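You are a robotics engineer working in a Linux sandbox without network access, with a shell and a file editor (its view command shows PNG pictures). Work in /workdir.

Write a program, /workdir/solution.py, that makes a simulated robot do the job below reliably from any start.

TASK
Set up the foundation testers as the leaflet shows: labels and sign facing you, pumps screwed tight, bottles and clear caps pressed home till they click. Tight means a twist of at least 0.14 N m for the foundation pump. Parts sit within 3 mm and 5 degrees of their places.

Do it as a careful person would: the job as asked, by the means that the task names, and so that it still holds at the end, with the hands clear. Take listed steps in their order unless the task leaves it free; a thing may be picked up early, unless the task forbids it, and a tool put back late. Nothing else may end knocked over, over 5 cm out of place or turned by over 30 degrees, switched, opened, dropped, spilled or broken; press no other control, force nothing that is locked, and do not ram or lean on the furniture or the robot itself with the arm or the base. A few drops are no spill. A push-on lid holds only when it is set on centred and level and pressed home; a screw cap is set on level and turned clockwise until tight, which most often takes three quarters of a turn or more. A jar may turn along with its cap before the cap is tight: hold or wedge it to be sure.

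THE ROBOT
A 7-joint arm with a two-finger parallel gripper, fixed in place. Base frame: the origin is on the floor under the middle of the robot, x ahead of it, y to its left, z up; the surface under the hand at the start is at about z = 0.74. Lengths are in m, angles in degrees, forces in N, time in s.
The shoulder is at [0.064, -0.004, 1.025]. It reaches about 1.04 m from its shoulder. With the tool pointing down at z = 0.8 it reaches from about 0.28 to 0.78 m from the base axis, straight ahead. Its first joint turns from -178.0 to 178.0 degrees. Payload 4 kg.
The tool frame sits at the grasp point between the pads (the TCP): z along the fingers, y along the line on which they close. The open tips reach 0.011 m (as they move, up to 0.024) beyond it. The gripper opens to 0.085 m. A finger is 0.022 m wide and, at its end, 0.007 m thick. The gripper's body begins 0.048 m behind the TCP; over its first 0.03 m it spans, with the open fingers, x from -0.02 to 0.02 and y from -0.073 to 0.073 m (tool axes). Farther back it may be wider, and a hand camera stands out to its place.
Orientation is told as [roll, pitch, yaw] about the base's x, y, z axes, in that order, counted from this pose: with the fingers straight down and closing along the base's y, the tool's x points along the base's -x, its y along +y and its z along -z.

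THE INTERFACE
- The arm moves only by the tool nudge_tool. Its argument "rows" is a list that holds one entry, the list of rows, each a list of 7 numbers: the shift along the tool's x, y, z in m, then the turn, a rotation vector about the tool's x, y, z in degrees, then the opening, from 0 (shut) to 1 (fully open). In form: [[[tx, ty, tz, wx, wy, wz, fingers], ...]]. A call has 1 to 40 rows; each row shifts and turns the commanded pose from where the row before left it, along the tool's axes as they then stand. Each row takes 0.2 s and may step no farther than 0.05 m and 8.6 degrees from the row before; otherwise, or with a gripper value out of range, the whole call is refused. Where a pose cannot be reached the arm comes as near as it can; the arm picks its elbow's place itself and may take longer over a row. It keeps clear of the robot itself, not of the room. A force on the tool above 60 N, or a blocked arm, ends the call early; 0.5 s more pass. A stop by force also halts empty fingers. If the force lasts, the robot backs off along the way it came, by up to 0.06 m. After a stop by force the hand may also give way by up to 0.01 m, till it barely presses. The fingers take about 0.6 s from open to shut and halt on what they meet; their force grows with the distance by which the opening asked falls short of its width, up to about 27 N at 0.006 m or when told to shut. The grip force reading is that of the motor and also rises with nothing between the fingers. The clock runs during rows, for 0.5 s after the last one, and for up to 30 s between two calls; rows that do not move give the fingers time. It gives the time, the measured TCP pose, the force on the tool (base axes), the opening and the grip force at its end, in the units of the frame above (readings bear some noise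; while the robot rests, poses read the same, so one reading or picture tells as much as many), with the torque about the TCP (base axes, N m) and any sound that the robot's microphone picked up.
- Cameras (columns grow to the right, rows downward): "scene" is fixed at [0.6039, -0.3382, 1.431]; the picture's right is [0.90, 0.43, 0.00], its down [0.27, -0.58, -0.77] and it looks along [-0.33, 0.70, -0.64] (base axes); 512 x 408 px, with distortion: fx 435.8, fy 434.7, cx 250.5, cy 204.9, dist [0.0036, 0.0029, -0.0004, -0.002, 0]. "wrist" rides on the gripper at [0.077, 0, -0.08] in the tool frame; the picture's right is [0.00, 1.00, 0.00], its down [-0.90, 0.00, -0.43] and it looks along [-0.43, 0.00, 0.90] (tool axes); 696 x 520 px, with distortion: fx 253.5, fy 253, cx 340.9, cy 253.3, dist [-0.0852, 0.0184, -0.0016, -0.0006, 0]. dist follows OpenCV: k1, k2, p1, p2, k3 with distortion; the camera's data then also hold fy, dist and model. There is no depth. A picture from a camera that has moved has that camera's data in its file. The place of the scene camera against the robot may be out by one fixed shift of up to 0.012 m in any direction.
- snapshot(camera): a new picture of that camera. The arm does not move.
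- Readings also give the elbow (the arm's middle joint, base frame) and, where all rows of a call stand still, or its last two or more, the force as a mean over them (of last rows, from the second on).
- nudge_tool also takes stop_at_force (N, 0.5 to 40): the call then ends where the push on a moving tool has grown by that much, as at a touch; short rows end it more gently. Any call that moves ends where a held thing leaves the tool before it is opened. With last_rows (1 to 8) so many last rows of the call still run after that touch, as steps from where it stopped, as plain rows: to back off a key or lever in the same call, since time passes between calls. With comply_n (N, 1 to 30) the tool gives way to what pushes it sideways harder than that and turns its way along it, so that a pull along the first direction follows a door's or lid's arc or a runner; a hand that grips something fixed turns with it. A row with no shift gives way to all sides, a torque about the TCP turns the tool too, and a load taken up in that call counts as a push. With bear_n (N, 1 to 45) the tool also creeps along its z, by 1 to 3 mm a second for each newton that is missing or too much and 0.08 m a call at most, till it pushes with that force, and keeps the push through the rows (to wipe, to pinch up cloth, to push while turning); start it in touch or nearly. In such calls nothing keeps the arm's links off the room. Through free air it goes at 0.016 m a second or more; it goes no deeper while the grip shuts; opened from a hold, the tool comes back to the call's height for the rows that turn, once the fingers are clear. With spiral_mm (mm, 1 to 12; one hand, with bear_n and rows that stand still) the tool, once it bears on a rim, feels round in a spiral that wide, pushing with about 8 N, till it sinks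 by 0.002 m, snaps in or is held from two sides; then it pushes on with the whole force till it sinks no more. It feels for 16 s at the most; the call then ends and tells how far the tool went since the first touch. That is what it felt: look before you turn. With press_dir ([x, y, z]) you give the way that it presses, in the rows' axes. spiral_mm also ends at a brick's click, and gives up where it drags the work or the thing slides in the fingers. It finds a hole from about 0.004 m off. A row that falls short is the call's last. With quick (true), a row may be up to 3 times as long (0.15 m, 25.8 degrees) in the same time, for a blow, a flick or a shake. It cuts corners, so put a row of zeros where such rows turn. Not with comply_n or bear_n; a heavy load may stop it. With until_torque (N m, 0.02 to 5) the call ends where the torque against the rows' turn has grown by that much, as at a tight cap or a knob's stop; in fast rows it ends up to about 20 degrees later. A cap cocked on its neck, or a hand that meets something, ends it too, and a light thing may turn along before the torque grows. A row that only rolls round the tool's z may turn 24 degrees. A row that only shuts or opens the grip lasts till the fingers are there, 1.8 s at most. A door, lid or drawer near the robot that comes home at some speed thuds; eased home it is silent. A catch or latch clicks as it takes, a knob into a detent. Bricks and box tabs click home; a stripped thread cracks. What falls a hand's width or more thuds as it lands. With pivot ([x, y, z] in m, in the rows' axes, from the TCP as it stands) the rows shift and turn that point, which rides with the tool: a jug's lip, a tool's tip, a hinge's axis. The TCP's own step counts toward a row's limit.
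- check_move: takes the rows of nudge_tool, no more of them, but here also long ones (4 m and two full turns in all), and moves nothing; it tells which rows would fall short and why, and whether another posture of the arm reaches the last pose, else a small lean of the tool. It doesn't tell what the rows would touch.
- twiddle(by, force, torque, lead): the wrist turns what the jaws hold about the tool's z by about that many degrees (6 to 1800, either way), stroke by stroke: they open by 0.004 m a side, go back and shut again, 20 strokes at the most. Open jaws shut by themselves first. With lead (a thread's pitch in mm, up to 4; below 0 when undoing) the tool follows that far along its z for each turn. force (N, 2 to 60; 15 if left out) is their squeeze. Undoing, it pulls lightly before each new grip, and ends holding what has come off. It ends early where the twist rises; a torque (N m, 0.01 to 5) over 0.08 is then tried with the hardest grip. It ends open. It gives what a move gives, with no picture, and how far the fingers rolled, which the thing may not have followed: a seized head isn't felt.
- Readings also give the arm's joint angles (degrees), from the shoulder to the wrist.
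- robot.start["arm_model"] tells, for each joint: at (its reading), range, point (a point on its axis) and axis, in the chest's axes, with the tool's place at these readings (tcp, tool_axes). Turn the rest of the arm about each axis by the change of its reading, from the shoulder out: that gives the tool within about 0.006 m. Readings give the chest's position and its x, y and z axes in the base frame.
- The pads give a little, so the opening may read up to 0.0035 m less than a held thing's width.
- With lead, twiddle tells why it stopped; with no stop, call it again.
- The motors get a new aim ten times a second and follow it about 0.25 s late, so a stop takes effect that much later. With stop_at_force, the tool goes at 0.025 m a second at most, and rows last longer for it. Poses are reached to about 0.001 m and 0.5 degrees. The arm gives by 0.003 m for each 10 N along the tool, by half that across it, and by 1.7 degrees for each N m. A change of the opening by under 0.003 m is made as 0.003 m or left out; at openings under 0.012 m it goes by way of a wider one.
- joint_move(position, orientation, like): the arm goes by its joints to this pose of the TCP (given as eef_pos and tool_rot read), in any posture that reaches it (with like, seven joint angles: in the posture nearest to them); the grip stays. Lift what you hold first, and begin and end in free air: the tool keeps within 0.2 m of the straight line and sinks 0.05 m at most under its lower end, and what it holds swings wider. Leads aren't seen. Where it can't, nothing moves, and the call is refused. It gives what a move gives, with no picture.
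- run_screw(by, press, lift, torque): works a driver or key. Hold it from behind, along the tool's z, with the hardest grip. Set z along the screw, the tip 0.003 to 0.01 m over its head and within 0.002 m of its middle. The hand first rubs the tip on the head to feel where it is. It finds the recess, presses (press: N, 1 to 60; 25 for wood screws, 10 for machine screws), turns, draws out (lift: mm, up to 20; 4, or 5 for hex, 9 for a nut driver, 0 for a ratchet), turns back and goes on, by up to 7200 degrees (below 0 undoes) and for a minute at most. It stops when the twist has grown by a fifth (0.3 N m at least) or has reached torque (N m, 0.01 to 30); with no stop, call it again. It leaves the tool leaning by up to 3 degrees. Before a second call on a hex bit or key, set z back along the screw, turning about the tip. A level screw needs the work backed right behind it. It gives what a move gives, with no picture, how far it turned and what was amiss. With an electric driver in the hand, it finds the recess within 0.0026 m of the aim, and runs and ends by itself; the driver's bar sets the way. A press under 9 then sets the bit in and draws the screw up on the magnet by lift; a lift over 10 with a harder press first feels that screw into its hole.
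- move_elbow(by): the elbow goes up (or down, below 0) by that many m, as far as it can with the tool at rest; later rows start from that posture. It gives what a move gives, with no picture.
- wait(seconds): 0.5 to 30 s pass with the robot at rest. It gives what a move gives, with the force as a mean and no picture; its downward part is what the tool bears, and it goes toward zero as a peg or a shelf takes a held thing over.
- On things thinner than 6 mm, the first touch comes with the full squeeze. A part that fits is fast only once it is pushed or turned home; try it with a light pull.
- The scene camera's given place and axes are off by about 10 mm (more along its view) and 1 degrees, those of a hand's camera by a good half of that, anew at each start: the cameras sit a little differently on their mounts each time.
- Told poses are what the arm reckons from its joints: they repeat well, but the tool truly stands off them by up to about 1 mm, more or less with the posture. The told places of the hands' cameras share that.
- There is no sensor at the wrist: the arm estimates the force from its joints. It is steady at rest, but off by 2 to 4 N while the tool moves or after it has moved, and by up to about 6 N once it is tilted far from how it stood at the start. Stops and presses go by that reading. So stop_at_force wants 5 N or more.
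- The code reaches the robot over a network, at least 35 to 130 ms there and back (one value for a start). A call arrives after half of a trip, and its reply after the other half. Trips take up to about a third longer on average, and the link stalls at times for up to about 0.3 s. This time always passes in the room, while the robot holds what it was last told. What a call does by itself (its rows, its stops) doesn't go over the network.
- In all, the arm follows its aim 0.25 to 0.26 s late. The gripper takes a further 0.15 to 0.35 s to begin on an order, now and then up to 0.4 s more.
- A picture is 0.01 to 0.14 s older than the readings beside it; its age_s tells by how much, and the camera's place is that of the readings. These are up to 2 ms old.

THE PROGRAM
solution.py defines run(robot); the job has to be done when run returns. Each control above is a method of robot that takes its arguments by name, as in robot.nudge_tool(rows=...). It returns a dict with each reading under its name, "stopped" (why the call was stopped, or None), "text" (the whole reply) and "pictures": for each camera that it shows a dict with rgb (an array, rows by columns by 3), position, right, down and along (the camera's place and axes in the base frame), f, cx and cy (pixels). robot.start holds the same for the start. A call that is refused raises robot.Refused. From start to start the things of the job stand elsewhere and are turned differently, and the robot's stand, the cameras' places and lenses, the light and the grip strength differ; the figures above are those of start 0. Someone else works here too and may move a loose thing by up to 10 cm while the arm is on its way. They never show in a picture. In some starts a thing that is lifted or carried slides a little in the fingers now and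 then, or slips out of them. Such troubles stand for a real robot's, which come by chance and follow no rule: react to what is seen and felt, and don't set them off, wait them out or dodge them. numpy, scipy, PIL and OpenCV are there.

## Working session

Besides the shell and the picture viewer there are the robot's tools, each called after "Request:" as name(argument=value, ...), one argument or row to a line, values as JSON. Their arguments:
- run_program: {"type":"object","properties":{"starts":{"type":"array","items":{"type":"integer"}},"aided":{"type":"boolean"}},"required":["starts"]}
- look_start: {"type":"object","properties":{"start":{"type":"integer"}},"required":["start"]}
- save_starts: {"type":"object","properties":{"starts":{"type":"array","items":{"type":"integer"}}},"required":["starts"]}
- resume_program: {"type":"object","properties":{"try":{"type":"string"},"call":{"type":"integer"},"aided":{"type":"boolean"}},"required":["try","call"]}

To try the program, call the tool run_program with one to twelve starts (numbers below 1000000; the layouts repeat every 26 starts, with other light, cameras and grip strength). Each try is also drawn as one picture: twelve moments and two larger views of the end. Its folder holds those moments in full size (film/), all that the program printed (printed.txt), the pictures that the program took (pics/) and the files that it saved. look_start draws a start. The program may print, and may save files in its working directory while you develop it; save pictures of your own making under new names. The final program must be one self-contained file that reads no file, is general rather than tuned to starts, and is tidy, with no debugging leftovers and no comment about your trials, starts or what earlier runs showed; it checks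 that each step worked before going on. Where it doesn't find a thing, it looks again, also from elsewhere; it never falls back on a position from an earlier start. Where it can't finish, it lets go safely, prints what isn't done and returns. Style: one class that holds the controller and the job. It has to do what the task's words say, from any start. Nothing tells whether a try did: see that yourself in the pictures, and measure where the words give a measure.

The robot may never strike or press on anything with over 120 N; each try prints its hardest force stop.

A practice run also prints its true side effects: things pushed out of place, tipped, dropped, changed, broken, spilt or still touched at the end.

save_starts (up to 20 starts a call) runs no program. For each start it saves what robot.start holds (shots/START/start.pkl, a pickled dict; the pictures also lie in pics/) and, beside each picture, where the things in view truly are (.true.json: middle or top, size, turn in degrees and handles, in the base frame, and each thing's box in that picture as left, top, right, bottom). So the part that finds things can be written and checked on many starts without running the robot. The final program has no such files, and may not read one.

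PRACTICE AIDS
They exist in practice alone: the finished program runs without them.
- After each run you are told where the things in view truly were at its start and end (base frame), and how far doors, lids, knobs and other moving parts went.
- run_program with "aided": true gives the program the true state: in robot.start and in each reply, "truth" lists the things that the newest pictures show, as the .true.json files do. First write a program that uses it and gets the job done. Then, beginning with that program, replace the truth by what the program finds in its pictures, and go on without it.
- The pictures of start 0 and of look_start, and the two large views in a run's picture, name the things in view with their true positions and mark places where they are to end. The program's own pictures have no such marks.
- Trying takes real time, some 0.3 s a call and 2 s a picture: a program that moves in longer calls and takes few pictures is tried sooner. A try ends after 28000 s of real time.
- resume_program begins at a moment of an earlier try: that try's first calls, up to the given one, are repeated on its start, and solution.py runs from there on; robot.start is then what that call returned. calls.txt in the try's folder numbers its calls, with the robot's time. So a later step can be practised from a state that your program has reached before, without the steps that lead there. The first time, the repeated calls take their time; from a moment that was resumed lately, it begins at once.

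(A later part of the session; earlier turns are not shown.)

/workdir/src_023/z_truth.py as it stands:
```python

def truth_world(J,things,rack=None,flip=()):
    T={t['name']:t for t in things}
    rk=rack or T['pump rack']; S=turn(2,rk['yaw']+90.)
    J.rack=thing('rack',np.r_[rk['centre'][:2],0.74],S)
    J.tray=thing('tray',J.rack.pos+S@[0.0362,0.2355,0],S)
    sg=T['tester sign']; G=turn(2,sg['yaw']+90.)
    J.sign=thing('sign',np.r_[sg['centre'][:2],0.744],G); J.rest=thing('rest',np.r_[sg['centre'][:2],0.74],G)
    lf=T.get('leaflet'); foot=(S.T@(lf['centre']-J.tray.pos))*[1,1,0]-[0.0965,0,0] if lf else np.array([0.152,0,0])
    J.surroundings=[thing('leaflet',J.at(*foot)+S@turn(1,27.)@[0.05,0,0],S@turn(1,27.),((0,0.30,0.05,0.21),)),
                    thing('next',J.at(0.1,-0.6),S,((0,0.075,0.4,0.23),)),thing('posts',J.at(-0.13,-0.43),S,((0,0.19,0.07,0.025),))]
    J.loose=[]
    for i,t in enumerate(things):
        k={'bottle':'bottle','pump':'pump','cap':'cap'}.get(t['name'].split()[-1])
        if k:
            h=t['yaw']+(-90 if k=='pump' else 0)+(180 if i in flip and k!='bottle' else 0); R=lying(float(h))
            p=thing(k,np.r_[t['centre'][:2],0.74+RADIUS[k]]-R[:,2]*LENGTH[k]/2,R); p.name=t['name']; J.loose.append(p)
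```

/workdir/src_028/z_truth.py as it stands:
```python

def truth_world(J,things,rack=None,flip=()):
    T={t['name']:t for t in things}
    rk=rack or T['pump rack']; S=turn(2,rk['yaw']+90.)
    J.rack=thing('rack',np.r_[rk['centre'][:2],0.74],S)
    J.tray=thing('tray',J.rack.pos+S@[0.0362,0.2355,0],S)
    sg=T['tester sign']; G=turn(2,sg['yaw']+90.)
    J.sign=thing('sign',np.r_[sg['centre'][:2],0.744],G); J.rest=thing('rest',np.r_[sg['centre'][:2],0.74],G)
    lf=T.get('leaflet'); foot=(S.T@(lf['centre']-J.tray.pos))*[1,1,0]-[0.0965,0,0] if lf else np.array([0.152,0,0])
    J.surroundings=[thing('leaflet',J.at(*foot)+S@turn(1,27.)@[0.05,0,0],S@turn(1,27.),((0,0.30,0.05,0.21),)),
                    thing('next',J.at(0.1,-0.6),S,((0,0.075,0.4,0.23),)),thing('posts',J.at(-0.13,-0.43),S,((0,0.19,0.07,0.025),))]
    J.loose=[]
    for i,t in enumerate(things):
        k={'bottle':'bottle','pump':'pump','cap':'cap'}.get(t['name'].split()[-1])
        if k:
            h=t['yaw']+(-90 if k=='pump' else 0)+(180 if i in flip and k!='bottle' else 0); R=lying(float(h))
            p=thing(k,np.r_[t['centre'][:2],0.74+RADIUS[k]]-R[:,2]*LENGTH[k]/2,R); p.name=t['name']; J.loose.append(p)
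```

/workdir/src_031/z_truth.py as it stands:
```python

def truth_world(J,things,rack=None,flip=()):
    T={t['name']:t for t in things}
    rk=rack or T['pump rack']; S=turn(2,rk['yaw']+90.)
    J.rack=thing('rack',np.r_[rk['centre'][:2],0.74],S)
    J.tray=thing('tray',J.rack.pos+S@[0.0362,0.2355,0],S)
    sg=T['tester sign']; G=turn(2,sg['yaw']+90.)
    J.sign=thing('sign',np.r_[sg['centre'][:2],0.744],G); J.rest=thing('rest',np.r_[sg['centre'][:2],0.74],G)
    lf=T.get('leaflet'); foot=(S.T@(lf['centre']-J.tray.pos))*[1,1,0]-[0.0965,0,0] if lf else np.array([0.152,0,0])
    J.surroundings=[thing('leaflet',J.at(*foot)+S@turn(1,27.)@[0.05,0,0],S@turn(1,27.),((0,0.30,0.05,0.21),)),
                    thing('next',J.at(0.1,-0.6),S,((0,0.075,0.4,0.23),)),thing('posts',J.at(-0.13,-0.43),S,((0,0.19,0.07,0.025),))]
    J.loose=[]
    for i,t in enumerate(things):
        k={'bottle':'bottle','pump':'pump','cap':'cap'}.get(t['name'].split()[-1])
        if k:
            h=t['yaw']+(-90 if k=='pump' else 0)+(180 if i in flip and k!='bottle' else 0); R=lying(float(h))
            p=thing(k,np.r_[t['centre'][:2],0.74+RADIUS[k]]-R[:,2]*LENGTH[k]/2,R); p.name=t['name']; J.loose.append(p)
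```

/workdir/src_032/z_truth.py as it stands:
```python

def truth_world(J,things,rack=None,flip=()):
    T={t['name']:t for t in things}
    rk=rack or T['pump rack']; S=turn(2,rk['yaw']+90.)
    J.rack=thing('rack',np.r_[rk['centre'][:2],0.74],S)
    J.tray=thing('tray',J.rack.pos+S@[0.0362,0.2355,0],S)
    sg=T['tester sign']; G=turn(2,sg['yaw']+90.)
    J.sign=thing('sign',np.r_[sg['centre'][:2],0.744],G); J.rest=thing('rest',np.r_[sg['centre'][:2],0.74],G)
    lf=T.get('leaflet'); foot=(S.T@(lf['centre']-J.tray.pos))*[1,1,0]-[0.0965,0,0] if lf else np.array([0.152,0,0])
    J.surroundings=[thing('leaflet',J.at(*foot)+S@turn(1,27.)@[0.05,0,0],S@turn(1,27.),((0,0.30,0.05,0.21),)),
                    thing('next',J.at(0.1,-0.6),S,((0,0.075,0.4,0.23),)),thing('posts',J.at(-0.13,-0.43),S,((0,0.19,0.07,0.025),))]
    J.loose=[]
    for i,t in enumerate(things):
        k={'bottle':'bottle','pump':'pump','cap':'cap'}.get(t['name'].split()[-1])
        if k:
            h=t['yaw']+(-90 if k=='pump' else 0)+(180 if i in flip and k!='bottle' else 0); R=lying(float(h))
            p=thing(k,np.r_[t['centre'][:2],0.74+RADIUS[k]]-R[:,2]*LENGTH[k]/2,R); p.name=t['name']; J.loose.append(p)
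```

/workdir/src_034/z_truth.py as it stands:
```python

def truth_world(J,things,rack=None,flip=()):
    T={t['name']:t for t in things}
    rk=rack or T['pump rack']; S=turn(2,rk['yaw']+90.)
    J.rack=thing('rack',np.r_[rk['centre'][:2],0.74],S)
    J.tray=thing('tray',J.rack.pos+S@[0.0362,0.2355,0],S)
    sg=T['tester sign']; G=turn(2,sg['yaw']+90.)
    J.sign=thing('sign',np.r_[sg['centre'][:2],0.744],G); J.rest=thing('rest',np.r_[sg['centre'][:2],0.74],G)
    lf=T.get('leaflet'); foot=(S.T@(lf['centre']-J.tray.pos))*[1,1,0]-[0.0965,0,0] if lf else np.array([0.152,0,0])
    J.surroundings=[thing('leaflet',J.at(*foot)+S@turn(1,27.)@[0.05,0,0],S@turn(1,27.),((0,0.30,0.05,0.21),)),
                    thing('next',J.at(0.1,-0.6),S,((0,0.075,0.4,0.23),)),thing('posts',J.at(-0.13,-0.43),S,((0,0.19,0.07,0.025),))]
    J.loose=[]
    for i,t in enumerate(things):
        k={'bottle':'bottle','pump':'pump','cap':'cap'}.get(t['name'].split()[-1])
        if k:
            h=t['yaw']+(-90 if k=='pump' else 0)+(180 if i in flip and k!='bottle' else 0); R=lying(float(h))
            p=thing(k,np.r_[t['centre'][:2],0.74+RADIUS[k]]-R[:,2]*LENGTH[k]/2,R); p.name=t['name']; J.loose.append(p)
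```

```bash
cd /workdir && ls && cat build.sh && wc -l src/*
```

```text
all
ba.py
build.sh
cal008.pkl
calls.py
cam.py
coarse.py
corr0.npy
dev.py
dr.sh
e1.py
e2.py
e3.py
ed.py
explore1.py
explore2.py
explore3.py
final_035.py
fit0.py
fit1.py
lay.py
lg.sh
lint.py
mk.sh
mock.py
mont.py
mt.py
off.py
ortho.py
ov.py
p1.py
pic.py
pics
pp.sh
runs
sb.sh
shots
solution.py
src
src_023
src_028
src_031
src_032
src_034
start0
start0.pkl
survey.py
t.py
t10.py
t11.py
t12.py
t13.py
t14.py
t15.py
t16.py
t17.py
t18.py
t19.py
t2.py
t20.py
t21.py
t22.py
t23.py
t24.py
t25.py
t26.py
t27.py
t3.py
t4.py
t5.pkl
t5.py
t6.py
t7.py
t8.py
t9.py
tray0.npy
v
x1.py
x10.py
x11.py
x12.py
x13.py
x14.py
x15.py
x2.py
x3.py
x4.py
x5.py
x6.py
x7.py
x8.py
x9.py
#!/bin/bash
# usage: build.sh main.py  (dev)   |  build.sh (final)
cd /workdir
if [ -n "$1" ]; then cat src/[a-x]_*.py src/y_dev.py src/z_truth.py "$1" > solution.py; else cat src/[a-x]_*.py src/final_run.txt > solution.py; fi
python3 -c "import ast;ast.parse(open('solution.py').read())"
   252 src/a_head.py
   157 src/b_geom.py
   332 src/c_motion.py
   239 src/d_plan.py
   324 src/e_see.py
   225 src/f_look.py
     4 src/final_run.txt
   348 src/g_job.py
    91 src/y_dev.py
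    17 src/z_truth.py
  1989 total
```

```bash
cd /workdir && cat src/a_head.py src/b_geom.py
```

```text
"""Set up the foundation testers: bottles into the tray, pumps on, clear caps on, sign in."""
from itertools import islice, permutations, product
from types import SimpleNamespace as Record

import cv2
import numpy as np
from scipy.ndimage import gaussian_filter1d
from scipy.optimize import least_squares
from scipy.sparse.csgraph import dijkstra
from scipy.spatial.transform import Rotation

TABLE_Z = 0.74
UP = np.array([0.0, 0.0, 1.0])

# The hand. Lengths are in m, angles in degrees.
FINGERS_DOWN = np.diag([-1.0, 1.0, -1.0])
FULL_OPENING = 0.085
TIP = 0.0238                    # how far the nearly shut tips reach beyond the TCP
CAMERA = np.array([0.077, 0.0, -0.08])
CAMERA_AXES = np.array([(0, 1, 0), (-0.9, 0, -0.43), (-0.43, 0, 0.9)]).T
STILL = np.zeros(6)
JOINT_AXES = ((2, 1), (1, 1), (2, -1), (1, 1), (2, -1), (1, 1), (2, -1))
ELBOW_SWINGS = (0, -20, 20, -40, 40, -60, 60)
JOINT_EFFORT = np.array([1, 1, 1, 1, 1, 1, 0.4])
# The robot's own mast and the foot of its arm: (x, y, height, radius).
ROBOT_COLUMNS = ((-0.07, 0.19, 1.2, 0.07), (0.06, 0.0, 0.35, 0.07))

# Each thing is a stack of pieces on its own z: (from, to, half x, half y); half y None is round.
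SHAPES = {
    "bottle": ((0, 0.0665, 0.018, 0.018), (0.0665, 0.081, 0.009, None)),
    "pump": ((0, 0.0435, 0.002, None), (0.0435, 0.0535, 0.004, None),
             (0.0535, 0.072, 0.0128, None), (0.072, 0.0895, 0.008, None)),
    "cap": ((0, 0.041, 0.016, None),),
    "tester": ((0, 0.075, 0.018, 0.018), (0.075, 0.118, 0.016, None)),
    "tray": ((0, 0.030, 0.0428, 0.1047),),
    "rack": ((0, 0.062, 0.085, 0.030),),
    "rest": ((0, 0.026, 0.026, 0.090),),
    "sign": ((0, 0.160, 0.0015, 0.080),),
    "leaflet": ((0, 0.300, 0.050, 0.210),),
}
LEAFLET_FOOT = ((0, 0.03, 0.03, 0.210),)
LEAFLET_LEAN = 27
REST_FLOOR = 0.004
RADIUS = {"bottle": 0.018, "pump": 0.013, "cap": 0.016}
LENGTH = {"bottle": 0.081, "pump": 0.090, "cap": 0.041}
WAIST = {"bottle": 0.033, "pump": 0.063, "cap": 0.0205}     # the middle of a part's thickest piece
COLLAR = 0.053                  # the collar's lower rim above the end of the dip tube

# The tray's frame: origin under its middle, x away from the robot, y to the left.
POCKETS = {"ivory": (-0.011, 0.066), "honey": (-0.011, 0.0), "mocha": (-0.011, -0.066)}
SLOT_X = 0.031
RACK_HOLES = (-0.055, 0.0, 0.055)
RACK_SPOTS = (-0.055, -0.028, 0.0, 0.028, 0.055)

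# Where a part's lower end sits above the table when it is home; a pump's, when it meets the thread.
SEATS = {"bottle": 0.008, "pump": 0.030, "cap": 0.076, "sign": 0.010}
# How far above that a part meets the mouth of its hole: on the tray or bottle, and in the rack or rest.
MOUTHS = {"bottle": 0.022, "pump": 0.059, "cap": 0.036, "sign": 0.020}
PARKING_MOUTHS = {"pump": COLLAR, "sign": 0.022}
# Where to feel for a hole, in mm along the way a part can slide in the fingers and across it.
PROBES = {
    "pump": ((0, 0), (5, 0), (-5, 0), (0, 4), (0, -4), (10, 0), (-10, 0), (15, 0), (-15, 0)),
    "sign": tuple(sorted(product(np.arange(-10, 10.1, 2.5), (0, 2.5, -2.5)),
                         key=lambda probe: np.hypot(probe[0], 2 * probe[1]))),
}
THREAD_DEPTH = 0.008
THREAD_PITCH_MM = 3
PUMP_TORQUE = 0.26
MOST_SETBACKS = 6               # in a row, before a step is given up
SIGN_LEAN = 0.002               # the sign is left against the slot's rear wall, so that it cannot topple

# Grips on a lying part: (height on the part, width there, greatest roll about its axis, spin of the hand, cost).
# The first one serves to stand it up, the others only to get it out of a tight spot.
HOLDS = {
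    "bottle": ((0.050, 0.036, 5, 0, 0), (0.033, 0.036, 15, 0, 0), (0.014, 0.036, 15, 0, 1), (0.080, 0.018, 40, 0, 3)),
    "pump": ((0.065, 0.026, 15, 0, 0), (0.063, 0.026, 30, 0, 0), (0.028, 0.004, 40, 0, 3), (0.012, 0.004, 40, 0, 5),
             (0.086, 0.019, 35, 0, 4)),
    "cap": ((0.026, 0.032, 15, 0, 0), (0.020, 0.032, 30, 0, 0), (0.0205, 0.041, 40, 90, 2)),
}
RIGHTING_LEANS = (30, 37, 45, 52, 60)
SHIFTING_LEANS = range(-50, 51, 10)
# Grips from above on a standing part: (height of the finger tips on the part, width there).
TOP_HOLDS = {"bottle": (0.040, 0.036), "pump": (0.056, 0.026), "cap": (0.018, 0.032)}
SLIDE = 0.03                    # how much lower than reckoned a part may hang in the fingers
DRAG = 0.02
AMPLE_GAP = 0.03
RISES = (0, 0.012, 0.028, 0.048, 0.07)

# Seeing.
CELL = 0.002
MAP_HEIGHT = 0.014
TABLE_BLUENESS = 0.35
TONES = {"ivory": 0.0, "honey": -0.55, "mocha": -1.2}
END_FULLNESS = 0.89             # halfway between the tints at a cap's open and shut ends
CHANCE_SUPPORT = 0.42           # the share of an outline that stray edges may confirm
LIKELY_WEIGHT, SURE_WEIGHT = 20, 55     # the evidence for a part that earns a closer look, and that needs none
HAND_ROW = 355                  # below this row the hand's camera sees only the hand
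# Places of the camera in the tray's frame, and which way it faces: over the table, and near the tray.
HIGH_VIEWS = ((0.02, 0, 0.36, 0), (0.06, 0.2, 0.33, 45), (-0.08, 0.28, 0.32, 90), (0, 0.02, 0.31, 100),
              (-0.1, 0, 0.32, 0), (0.06, -0.2, 0.32, -45), (-0.08, -0.28, 0.32, -90), (0, -0.02, 0.31, -100))
LOW_VIEWS = ((0, -0.02, 0.19, -100), (0.01, 0, 0.18, 0), (0, 0.02, 0.19, 100))


def turn(axis, degrees):
    """Rotation matrices about x, y or z (0, 1, 2), for one angle or an array of them."""
    angle = np.radians(degrees)
    i, j = (axis + 1) % 3, (axis + 2) % 3
    matrix = np.zeros(np.shape(angle) + (3, 3))
    matrix[..., axis, axis] = 1
    matrix[..., i, i] = matrix[..., j, j] = np.cos(angle)
    matrix[..., j, i] = np.sin(angle)
    matrix[..., i, j] = -np.sin(angle)
    return matrix


def combinations_of(*choices):
    """Every way to take one value from each of the choices, as one array for each."""
    return np.array(list(product(*choices))).T


def apply(matrix, vector):
    return np.einsum("...ij,...j->...i", matrix, vector)


def unit(vector):
    return vector / np.maximum(np.linalg.norm(vector, axis=-1, keepdims=True), 1e-12)


def wrap(degrees, period=360):
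    return (degrees + period / 2) % period - period / 2


def bearing(vector):
    return np.degrees(np.arctan2(vector[..., 1], vector[..., 0]))


def angle_between(first, second):
    return np.degrees(Rotation.from_matrix(first.T @ second).magnitude())


def effort(first, second):
    """How long a way it is between postures."""
    return (np.abs(first - second) * JOINT_EFFORT).max(-1)


def lying(heading):
    """The axes of a part that lies with its top toward this heading: x is then down."""
    return turn(2, heading) @ turn(1, 90)


def thing(kind, pos, rot, shape=None):
    return Record(kind=kind, pos=np.array(pos, float), rot=rot, shape=shape or SHAPES[kind],
                  doubt=None, tones=[], shade=None, way_known=False, astray=False)


def twin(item):
    return Record(**vars(item))


def flat(kind):
    """A part that lies along x with its middle over the origin."""
    return thing(kind, (-LENGTH[kind] / 2, 0, RADIUS[kind]), lying(0))


def resting(kind, slopes):
    """The ways in which a part may stand, lie or lean with its thickest piece over the origin."""
    for heading in {"bottle": range(0, 90, 10), "pump": (), "cap": (0,)}[kind]:
        yield thing(kind, (0, 0, 0), turn(2, heading))
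    for heading, slope in product(range(0, 360, 12), slopes):
        part = thing(kind, (0, 0, 0), lying(heading) @ turn(1, slope))
        lowest = min((corners(piece) @ part.rot[2]).min() for piece in part.shape)
        part.pos = -WAIST[kind] * part.rot[:, 2] * (1, 1, 0) - lowest * UP
        yield part


def pointing_down(heading):
    """The axes of a tool that points down with its camera toward this heading."""
    return turn(2, np.add(heading, 180)) @ FINGERS_DOWN


def stands(part):
    return abs(part.rot[2, 2]) > 0.5


def upright(part):
    return part.rot[2, 2] > 0.5


def ground(part):
    """The height of what a part, or a row of like parts, rests on."""
    rot, pos = part.rot.reshape(-1, 3, 3)[0], part.pos.reshape(-1, 3)[0]
    return max(TABLE_Z, pos[2] + min(0, rot[2, 2]) * LENGTH[part.kind] - RADIUS[part.kind] * np.hypot(*rot[:2, 2]))


def on_rack(part):
    return middle(part)[2] > TABLE_Z + 0.045


def middle(item):
    return item.pos + item.rot[:, 2] * item.shape[-1][1] / 2


def waist(part):
    return part.pos + part.rot[:, 2] * WAIST[part.kind]


def distance_to(item, points):
    """The signed distance of points from a thing's surface."""
    local = (points - item.pos) @ item.rot
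    nearest = np.inf
    for low, high, half_x, half_y in item.shape:
        along = np.abs(local[..., 2] - (low + high) / 2) - (high - low) / 2
        if half_y is None:
            sides = [np.hypot(local[..., 0], local[..., 1]) - half_x, along]
        else:
            sides = [np.abs(local[..., 0]) - half_x, np.abs(local[..., 1]) - half_y, along]
        outside = np.sqrt(sum(np.maximum(side, 0) ** 2 for side in sides))
        nearest = np.minimum(nearest, outside + np.minimum(np.maximum.reduce(sides), 0))
    return nearest


def corners(piece, count=24):
    """Points whose convex hull is one piece of a thing, in the thing's frame."""
    low, high, half_x, half_y = piece
    if half_y is None:
        angles = np.arange(count) * 2 * np.pi / count
        ring = half_x * np.c_[np.cos(angles), np.sin(angles)]
    else:
        ring = np.array([(1, 1), (-1, 1), (-1, -1), (1, -1)]) * (half_x, half_y)
    return np.array([(x, y, z) for z in (low, high) for x, y in ring])


def hand_balls(opening):
    """Balls (x, y, z, radius) in the tool frame that cover the fingers, and the rest of the hand."""
    half = opening / 2
    tip = np.sqrt(0.05715 ** 2 - (half - 0.0049) ** 2) - 0.032
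    pad = [(x, half + 0.004, tip - z, 0.004)
           for x in (-0.007, 0, 0.007) for z in (0.004, 0.010, 0.016, 0.022, 0.028, 0.034)]
    pad += [(x, half + y, tip - z, 0) for x in (-0.011, 0.011) for y in (0, 0.0075) for z in (0, 0.012)]
    links = [(x, half + y, tip - z, 0.008) for x in (-0.008, 0.008)
             for y, z in ((0.009, 0.044), (0.017, 0.048), (0.025, 0.052))]
    knuckle = np.array([0.0555 + 0.22 * min(half, 0.03), -0.064 - 0.54 * half])
    outer = np.linspace((half + 0.025, tip - 0.052), knuckle, 6)[1:]
    links += [(x, y, z, 0.009) for x in (-0.006, 0.006) for y, z in outer]
    links += [(x, (half + 0.021) / 2, (tip - 0.122) / 2, 0.008) for x in (-0.012, 0.012)]
    side = np.array(pad + links)
    body = [(0, y, -0.069, 0.022) for y in (-0.025, 0, 0.025)]
    body += [(0, 0, -0.108, 0.044), (0, 0, -0.135, 0.046), (0, 0, -0.31, 0.065)]
    body += [(0, 0, z, 0.052) for z in (-0.17, -0.205, -0.24, -0.275)]
    body += [(0.08, y, -0.09, 0.028) for y in (-0.01, 0.01)] + [(0.055, 0, -0.11, 0.025)]
    body += [(0.062, y, -0.16, 0.028) for y in (-0.03, 0, 0.03)]
    return np.vstack([side, side * (1, -1, 1, 1)]), np.array(body)


def in_line_of_sight(item, origins, points):
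    """Whether the rays from the origins through the points meet a thing."""
    start, way = (origins - item.pos) @ item.rot, (points - origins) @ item.rot + 1e-12
    met = np.zeros(way.shape[:-1], bool)
    for low, high, half_x, half_y in item.shape:
        spans = [(2, low, high)] + ([(0, -half_x, half_x), (1, -half_y, half_y)] if half_y else [])
        ends = [[(limit - start[..., axis]) / way[..., axis] for limit in limits] for axis, *limits in spans]
        if half_y is None:
            square, mixed, apart = ((a * b)[..., :2].sum(-1) for a, b in ((way, way), (way, start), (start, start)))
            root = np.sqrt(np.maximum(mixed ** 2 - square * (apart - half_x ** 2), 0))
            ends.append(((-mixed - root) / square, (-mixed + root) / square))
        enters = np.maximum.reduce([np.minimum(*pair) for pair in ends])
        leaves = np.minimum.reduce([np.maximum(*pair) for pair in ends])
        met |= leaves > np.maximum(enters, 0)
    return met


def grown(item, margin):
    shape = [(low - margin, high + margin, half_x + margin, half_y and half_y + margin)
             for low, high, half_x, half_y in item.shape]
    return thing(item.kind, item.pos, item.rot, shape)


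def reverse(part):
    """Turn a part end for end where it is."""
    centre = middle(part)
    part.rot = part.rot @ turn(0, 180)
    part.pos = centre - part.rot[:, 2] * LENGTH[part.kind] / 2


def patch(pos, rot, x, across, along, spacing):
    """A grid of points at a given x in a thing's frame."""
    y, z = np.meshgrid(np.arange(*across, spacing), np.arange(*along, spacing))
    return np.stack([np.full_like(y, x), y, z], -1) @ rot.T + pos


def blueness(rgb):
    smooth = cv2.GaussianBlur(rgb, (0, 0), 0.7)
    return np.log((smooth[..., 2] + 12) / (smooth[..., 0] + 12))


def make_view(picture, mount_error, red_gain=None):
    """A picture with its camera; its blueness tells the table from what lies on it.

    Without a red gain, the colour cast is taken from the table, the bluest thing in sight.
    """
    rgb = picture["rgb"].astype(np.float32)
    if red_gain is None:
        raw = blueness(rgb)
        red_gain = np.exp(1.1 * (np.median(raw[raw > np.percentile(raw, 96) - 0.12]) - TABLE_BLUENESS))
    rgb[..., 0] *= red_gain
    left, _, right = np.linalg.svd(np.array([picture[axis] for axis in ("right", "down", "along")]).T)
    view = Record(rgb=rgb, red_gain=red_gain, blueness=blueness(rgb), logs=np.log(rgb + 25),
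                  hidden=np.zeros(rgb.shape[:2], np.float32), told=(np.array(picture["position"]), left @ right),
                  focal=np.array([picture["f"], picture["fy"]]), centre=np.array([picture["cx"], picture["cy"]]),
                  dist=picture["dist"])
    return remount(view, mount_error)


def remount(view, error):
    pos, rot = view.told
    view.pos, view.rot = pos + rot @ error[:3], rot @ Rotation.from_rotvec(error[3:]).as_matrix()
    return view


def project(view, points):
    """Pixels of points; those far out of the camera's field land far out of the picture."""
    local = (points - view.pos) @ view.rot
    depth = np.maximum(local[..., 2], 1e-3)
    x, y = local[..., 0] / depth, local[..., 1] / depth
    r2 = x * x + y * y
    k1, k2, p1, p2, k3 = view.dist
    gain = np.where(r2 < 4, 1 + r2 * (k1 + r2 * (k2 + r2 * k3)), 1)
    x, y, r2 = (np.clip(value, -9, 9) for value in (x, y, r2))
    bent = [x * gain + 2 * p1 * x * y + p2 * (r2 + 2 * x * x), y * gain + 2 * p2 * x * y + p1 * (r2 + 2 * y * y)]
    return np.stack(bent, -1) * view.focal + view.centre


def sample(view, image, pixels):
    """An image's values at a grid of pixels; NaN off the picture and where the hand is in the way."""
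    pixels = pixels.astype(np.float32)
    values = cv2.remap(image, pixels, None, cv2.INTER_LINEAR)
    values[cv2.remap(view.hidden, pixels, None, cv2.INTER_LINEAR, borderValue=1) > 0] = np.nan
    return values


def outline(view, item, spacing=4):
    """Points on the outline of a thing's pieces as a camera sees it, its direction and outward normal."""
    found = []
    for piece in item.shape:
        points = corners(piece) @ item.rot.T + item.pos
        sight = unit(points.mean(0) - view.pos)
        across = unit(np.cross(sight, view.rot[:, 1] + 0.01 * view.rot[:, 0]))
        rays = (points - view.pos) @ np.c_[across, np.cross(sight, across), sight]
        if rays[:, 2].min() < 0.01:
            continue
        hull = cv2.convexHull((rays[:, :2] / rays[:, 2:]).astype(np.float32), returnPoints=False)[:, 0]
        for a, b in zip(points[hull], points[np.roll(hull, -1)]):
            count = int(np.linalg.norm(b - a) * view.focal[0] / np.linalg.norm(a - view.pos) / spacing) + 1
            normal = unit(np.cross(b - a, a - view.pos))
            normal *= np.sign(normal @ (a - points.mean(0)))
            found += [(a + (b - a) * (i + 0.5) / count, unit(b - a), normal) for i in range(count)]
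    return np.array(found).reshape(-1, 3, 3).transpose(1, 0, 2)


def find_steps(view, image, pixels, normals, reach, first_rise):
    """Where along the normals, within so many pixels, an image rises or its colour changes most, and how steeply."""
    offsets = np.arange(-reach - 2, reach + 2.01, 0.5)
    profiles = sample(view, image, pixels[:, None] + offsets[:, None] * normals[:, None])
    if first_rise:
        profiles = np.maximum.accumulate(profiles, 1)
    slopes = 2 * gaussian_filter1d(np.nan_to_num(profiles), 1.6, axis=1, order=1)
    if image.ndim == 3:
        profiles, slopes = profiles[..., 0], np.linalg.norm(slopes, axis=2)
    peak = slopes[:, 4:-4].argmax(1) + 4
    before, top, after = (slopes[np.arange(len(peak)), peak + step] for step in (-1, 0, 1))
    shift = np.clip(0.5 * (before - after) / np.minimum(before - 2 * top + after, -1e-9), -1, 1)
    return offsets[peak] + 0.5 * shift, np.where(np.isfinite(profiles).all(1), top, np.nan)


def edge_field(view):
    """How plainly an edge of any colour runs through each pixel, as a vector at twice its angle."""
    down, right = np.gradient(cv2.GaussianBlur(view.logs, (0, 0), 1.1), axis=(0, 1))
    xx, yy, xy = ((a * b).sum(2) for a, b in ((right, right), (down, down), (right, down)))
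    return np.dstack([yy - xx, -2 * xy]) / (xx + yy + 0.03 ** 2)[..., None]


def agreement(view, field, item, shifts):
    """How much of a thing's outline runs along a view's edges, for each of these shifts of it."""
    points, directions, normals = outline(view, item, 6)
    outer = ~in_line_of_sight(item, view.pos, points + 0.002 * normals)
    if not outer.any():
        return 0
    x, y = unit(project(view, points + 1e-3 * directions) - project(view, points))[outer].T
    found = sample(view, field, project(view, points[outer] + shifts[:, None]))
    return np.nansum((found * np.c_[x * x - y * y, 2 * x * y]).sum(2) - 0.2, 1)


def match(evidence, item, headings, rim):
    """How well a thing's footprint, with a free rim round it, fits a map, and at which heading."""
    hull = np.vstack([corners(piece, 8) for piece in item.shape]) @ item.rot.T + item.pos
    span = int((np.hypot(hull[:, 0], hull[:, 1]).max() + rim) / CELL) + 1
    steps = np.arange(-span, span + 1) * CELL
    cells = np.stack(np.meshgrid(steps, steps, [MAP_HEIGHT], indexing="ij"), -1)[:, :, 0]
    best, heading = np.full(evidence.shape, -1.0), np.zeros(evidence.shape)
    for angle in headings:
        distance = distance_to(item, cells @ turn(2, angle))
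        inside = np.clip(0.5 - distance / CELL, 0, 1)
        around = (1 - inside) * (distance < rim)
        kernel = 0.6 * inside / inside.sum() - 0.4 * around / around.sum()
        score = cv2.filter2D(evidence, -1, kernel.astype(np.float32), borderType=cv2.BORDER_CONSTANT)
        heading[score > best] = angle
        best = np.maximum(best, score)
    return best, heading
```

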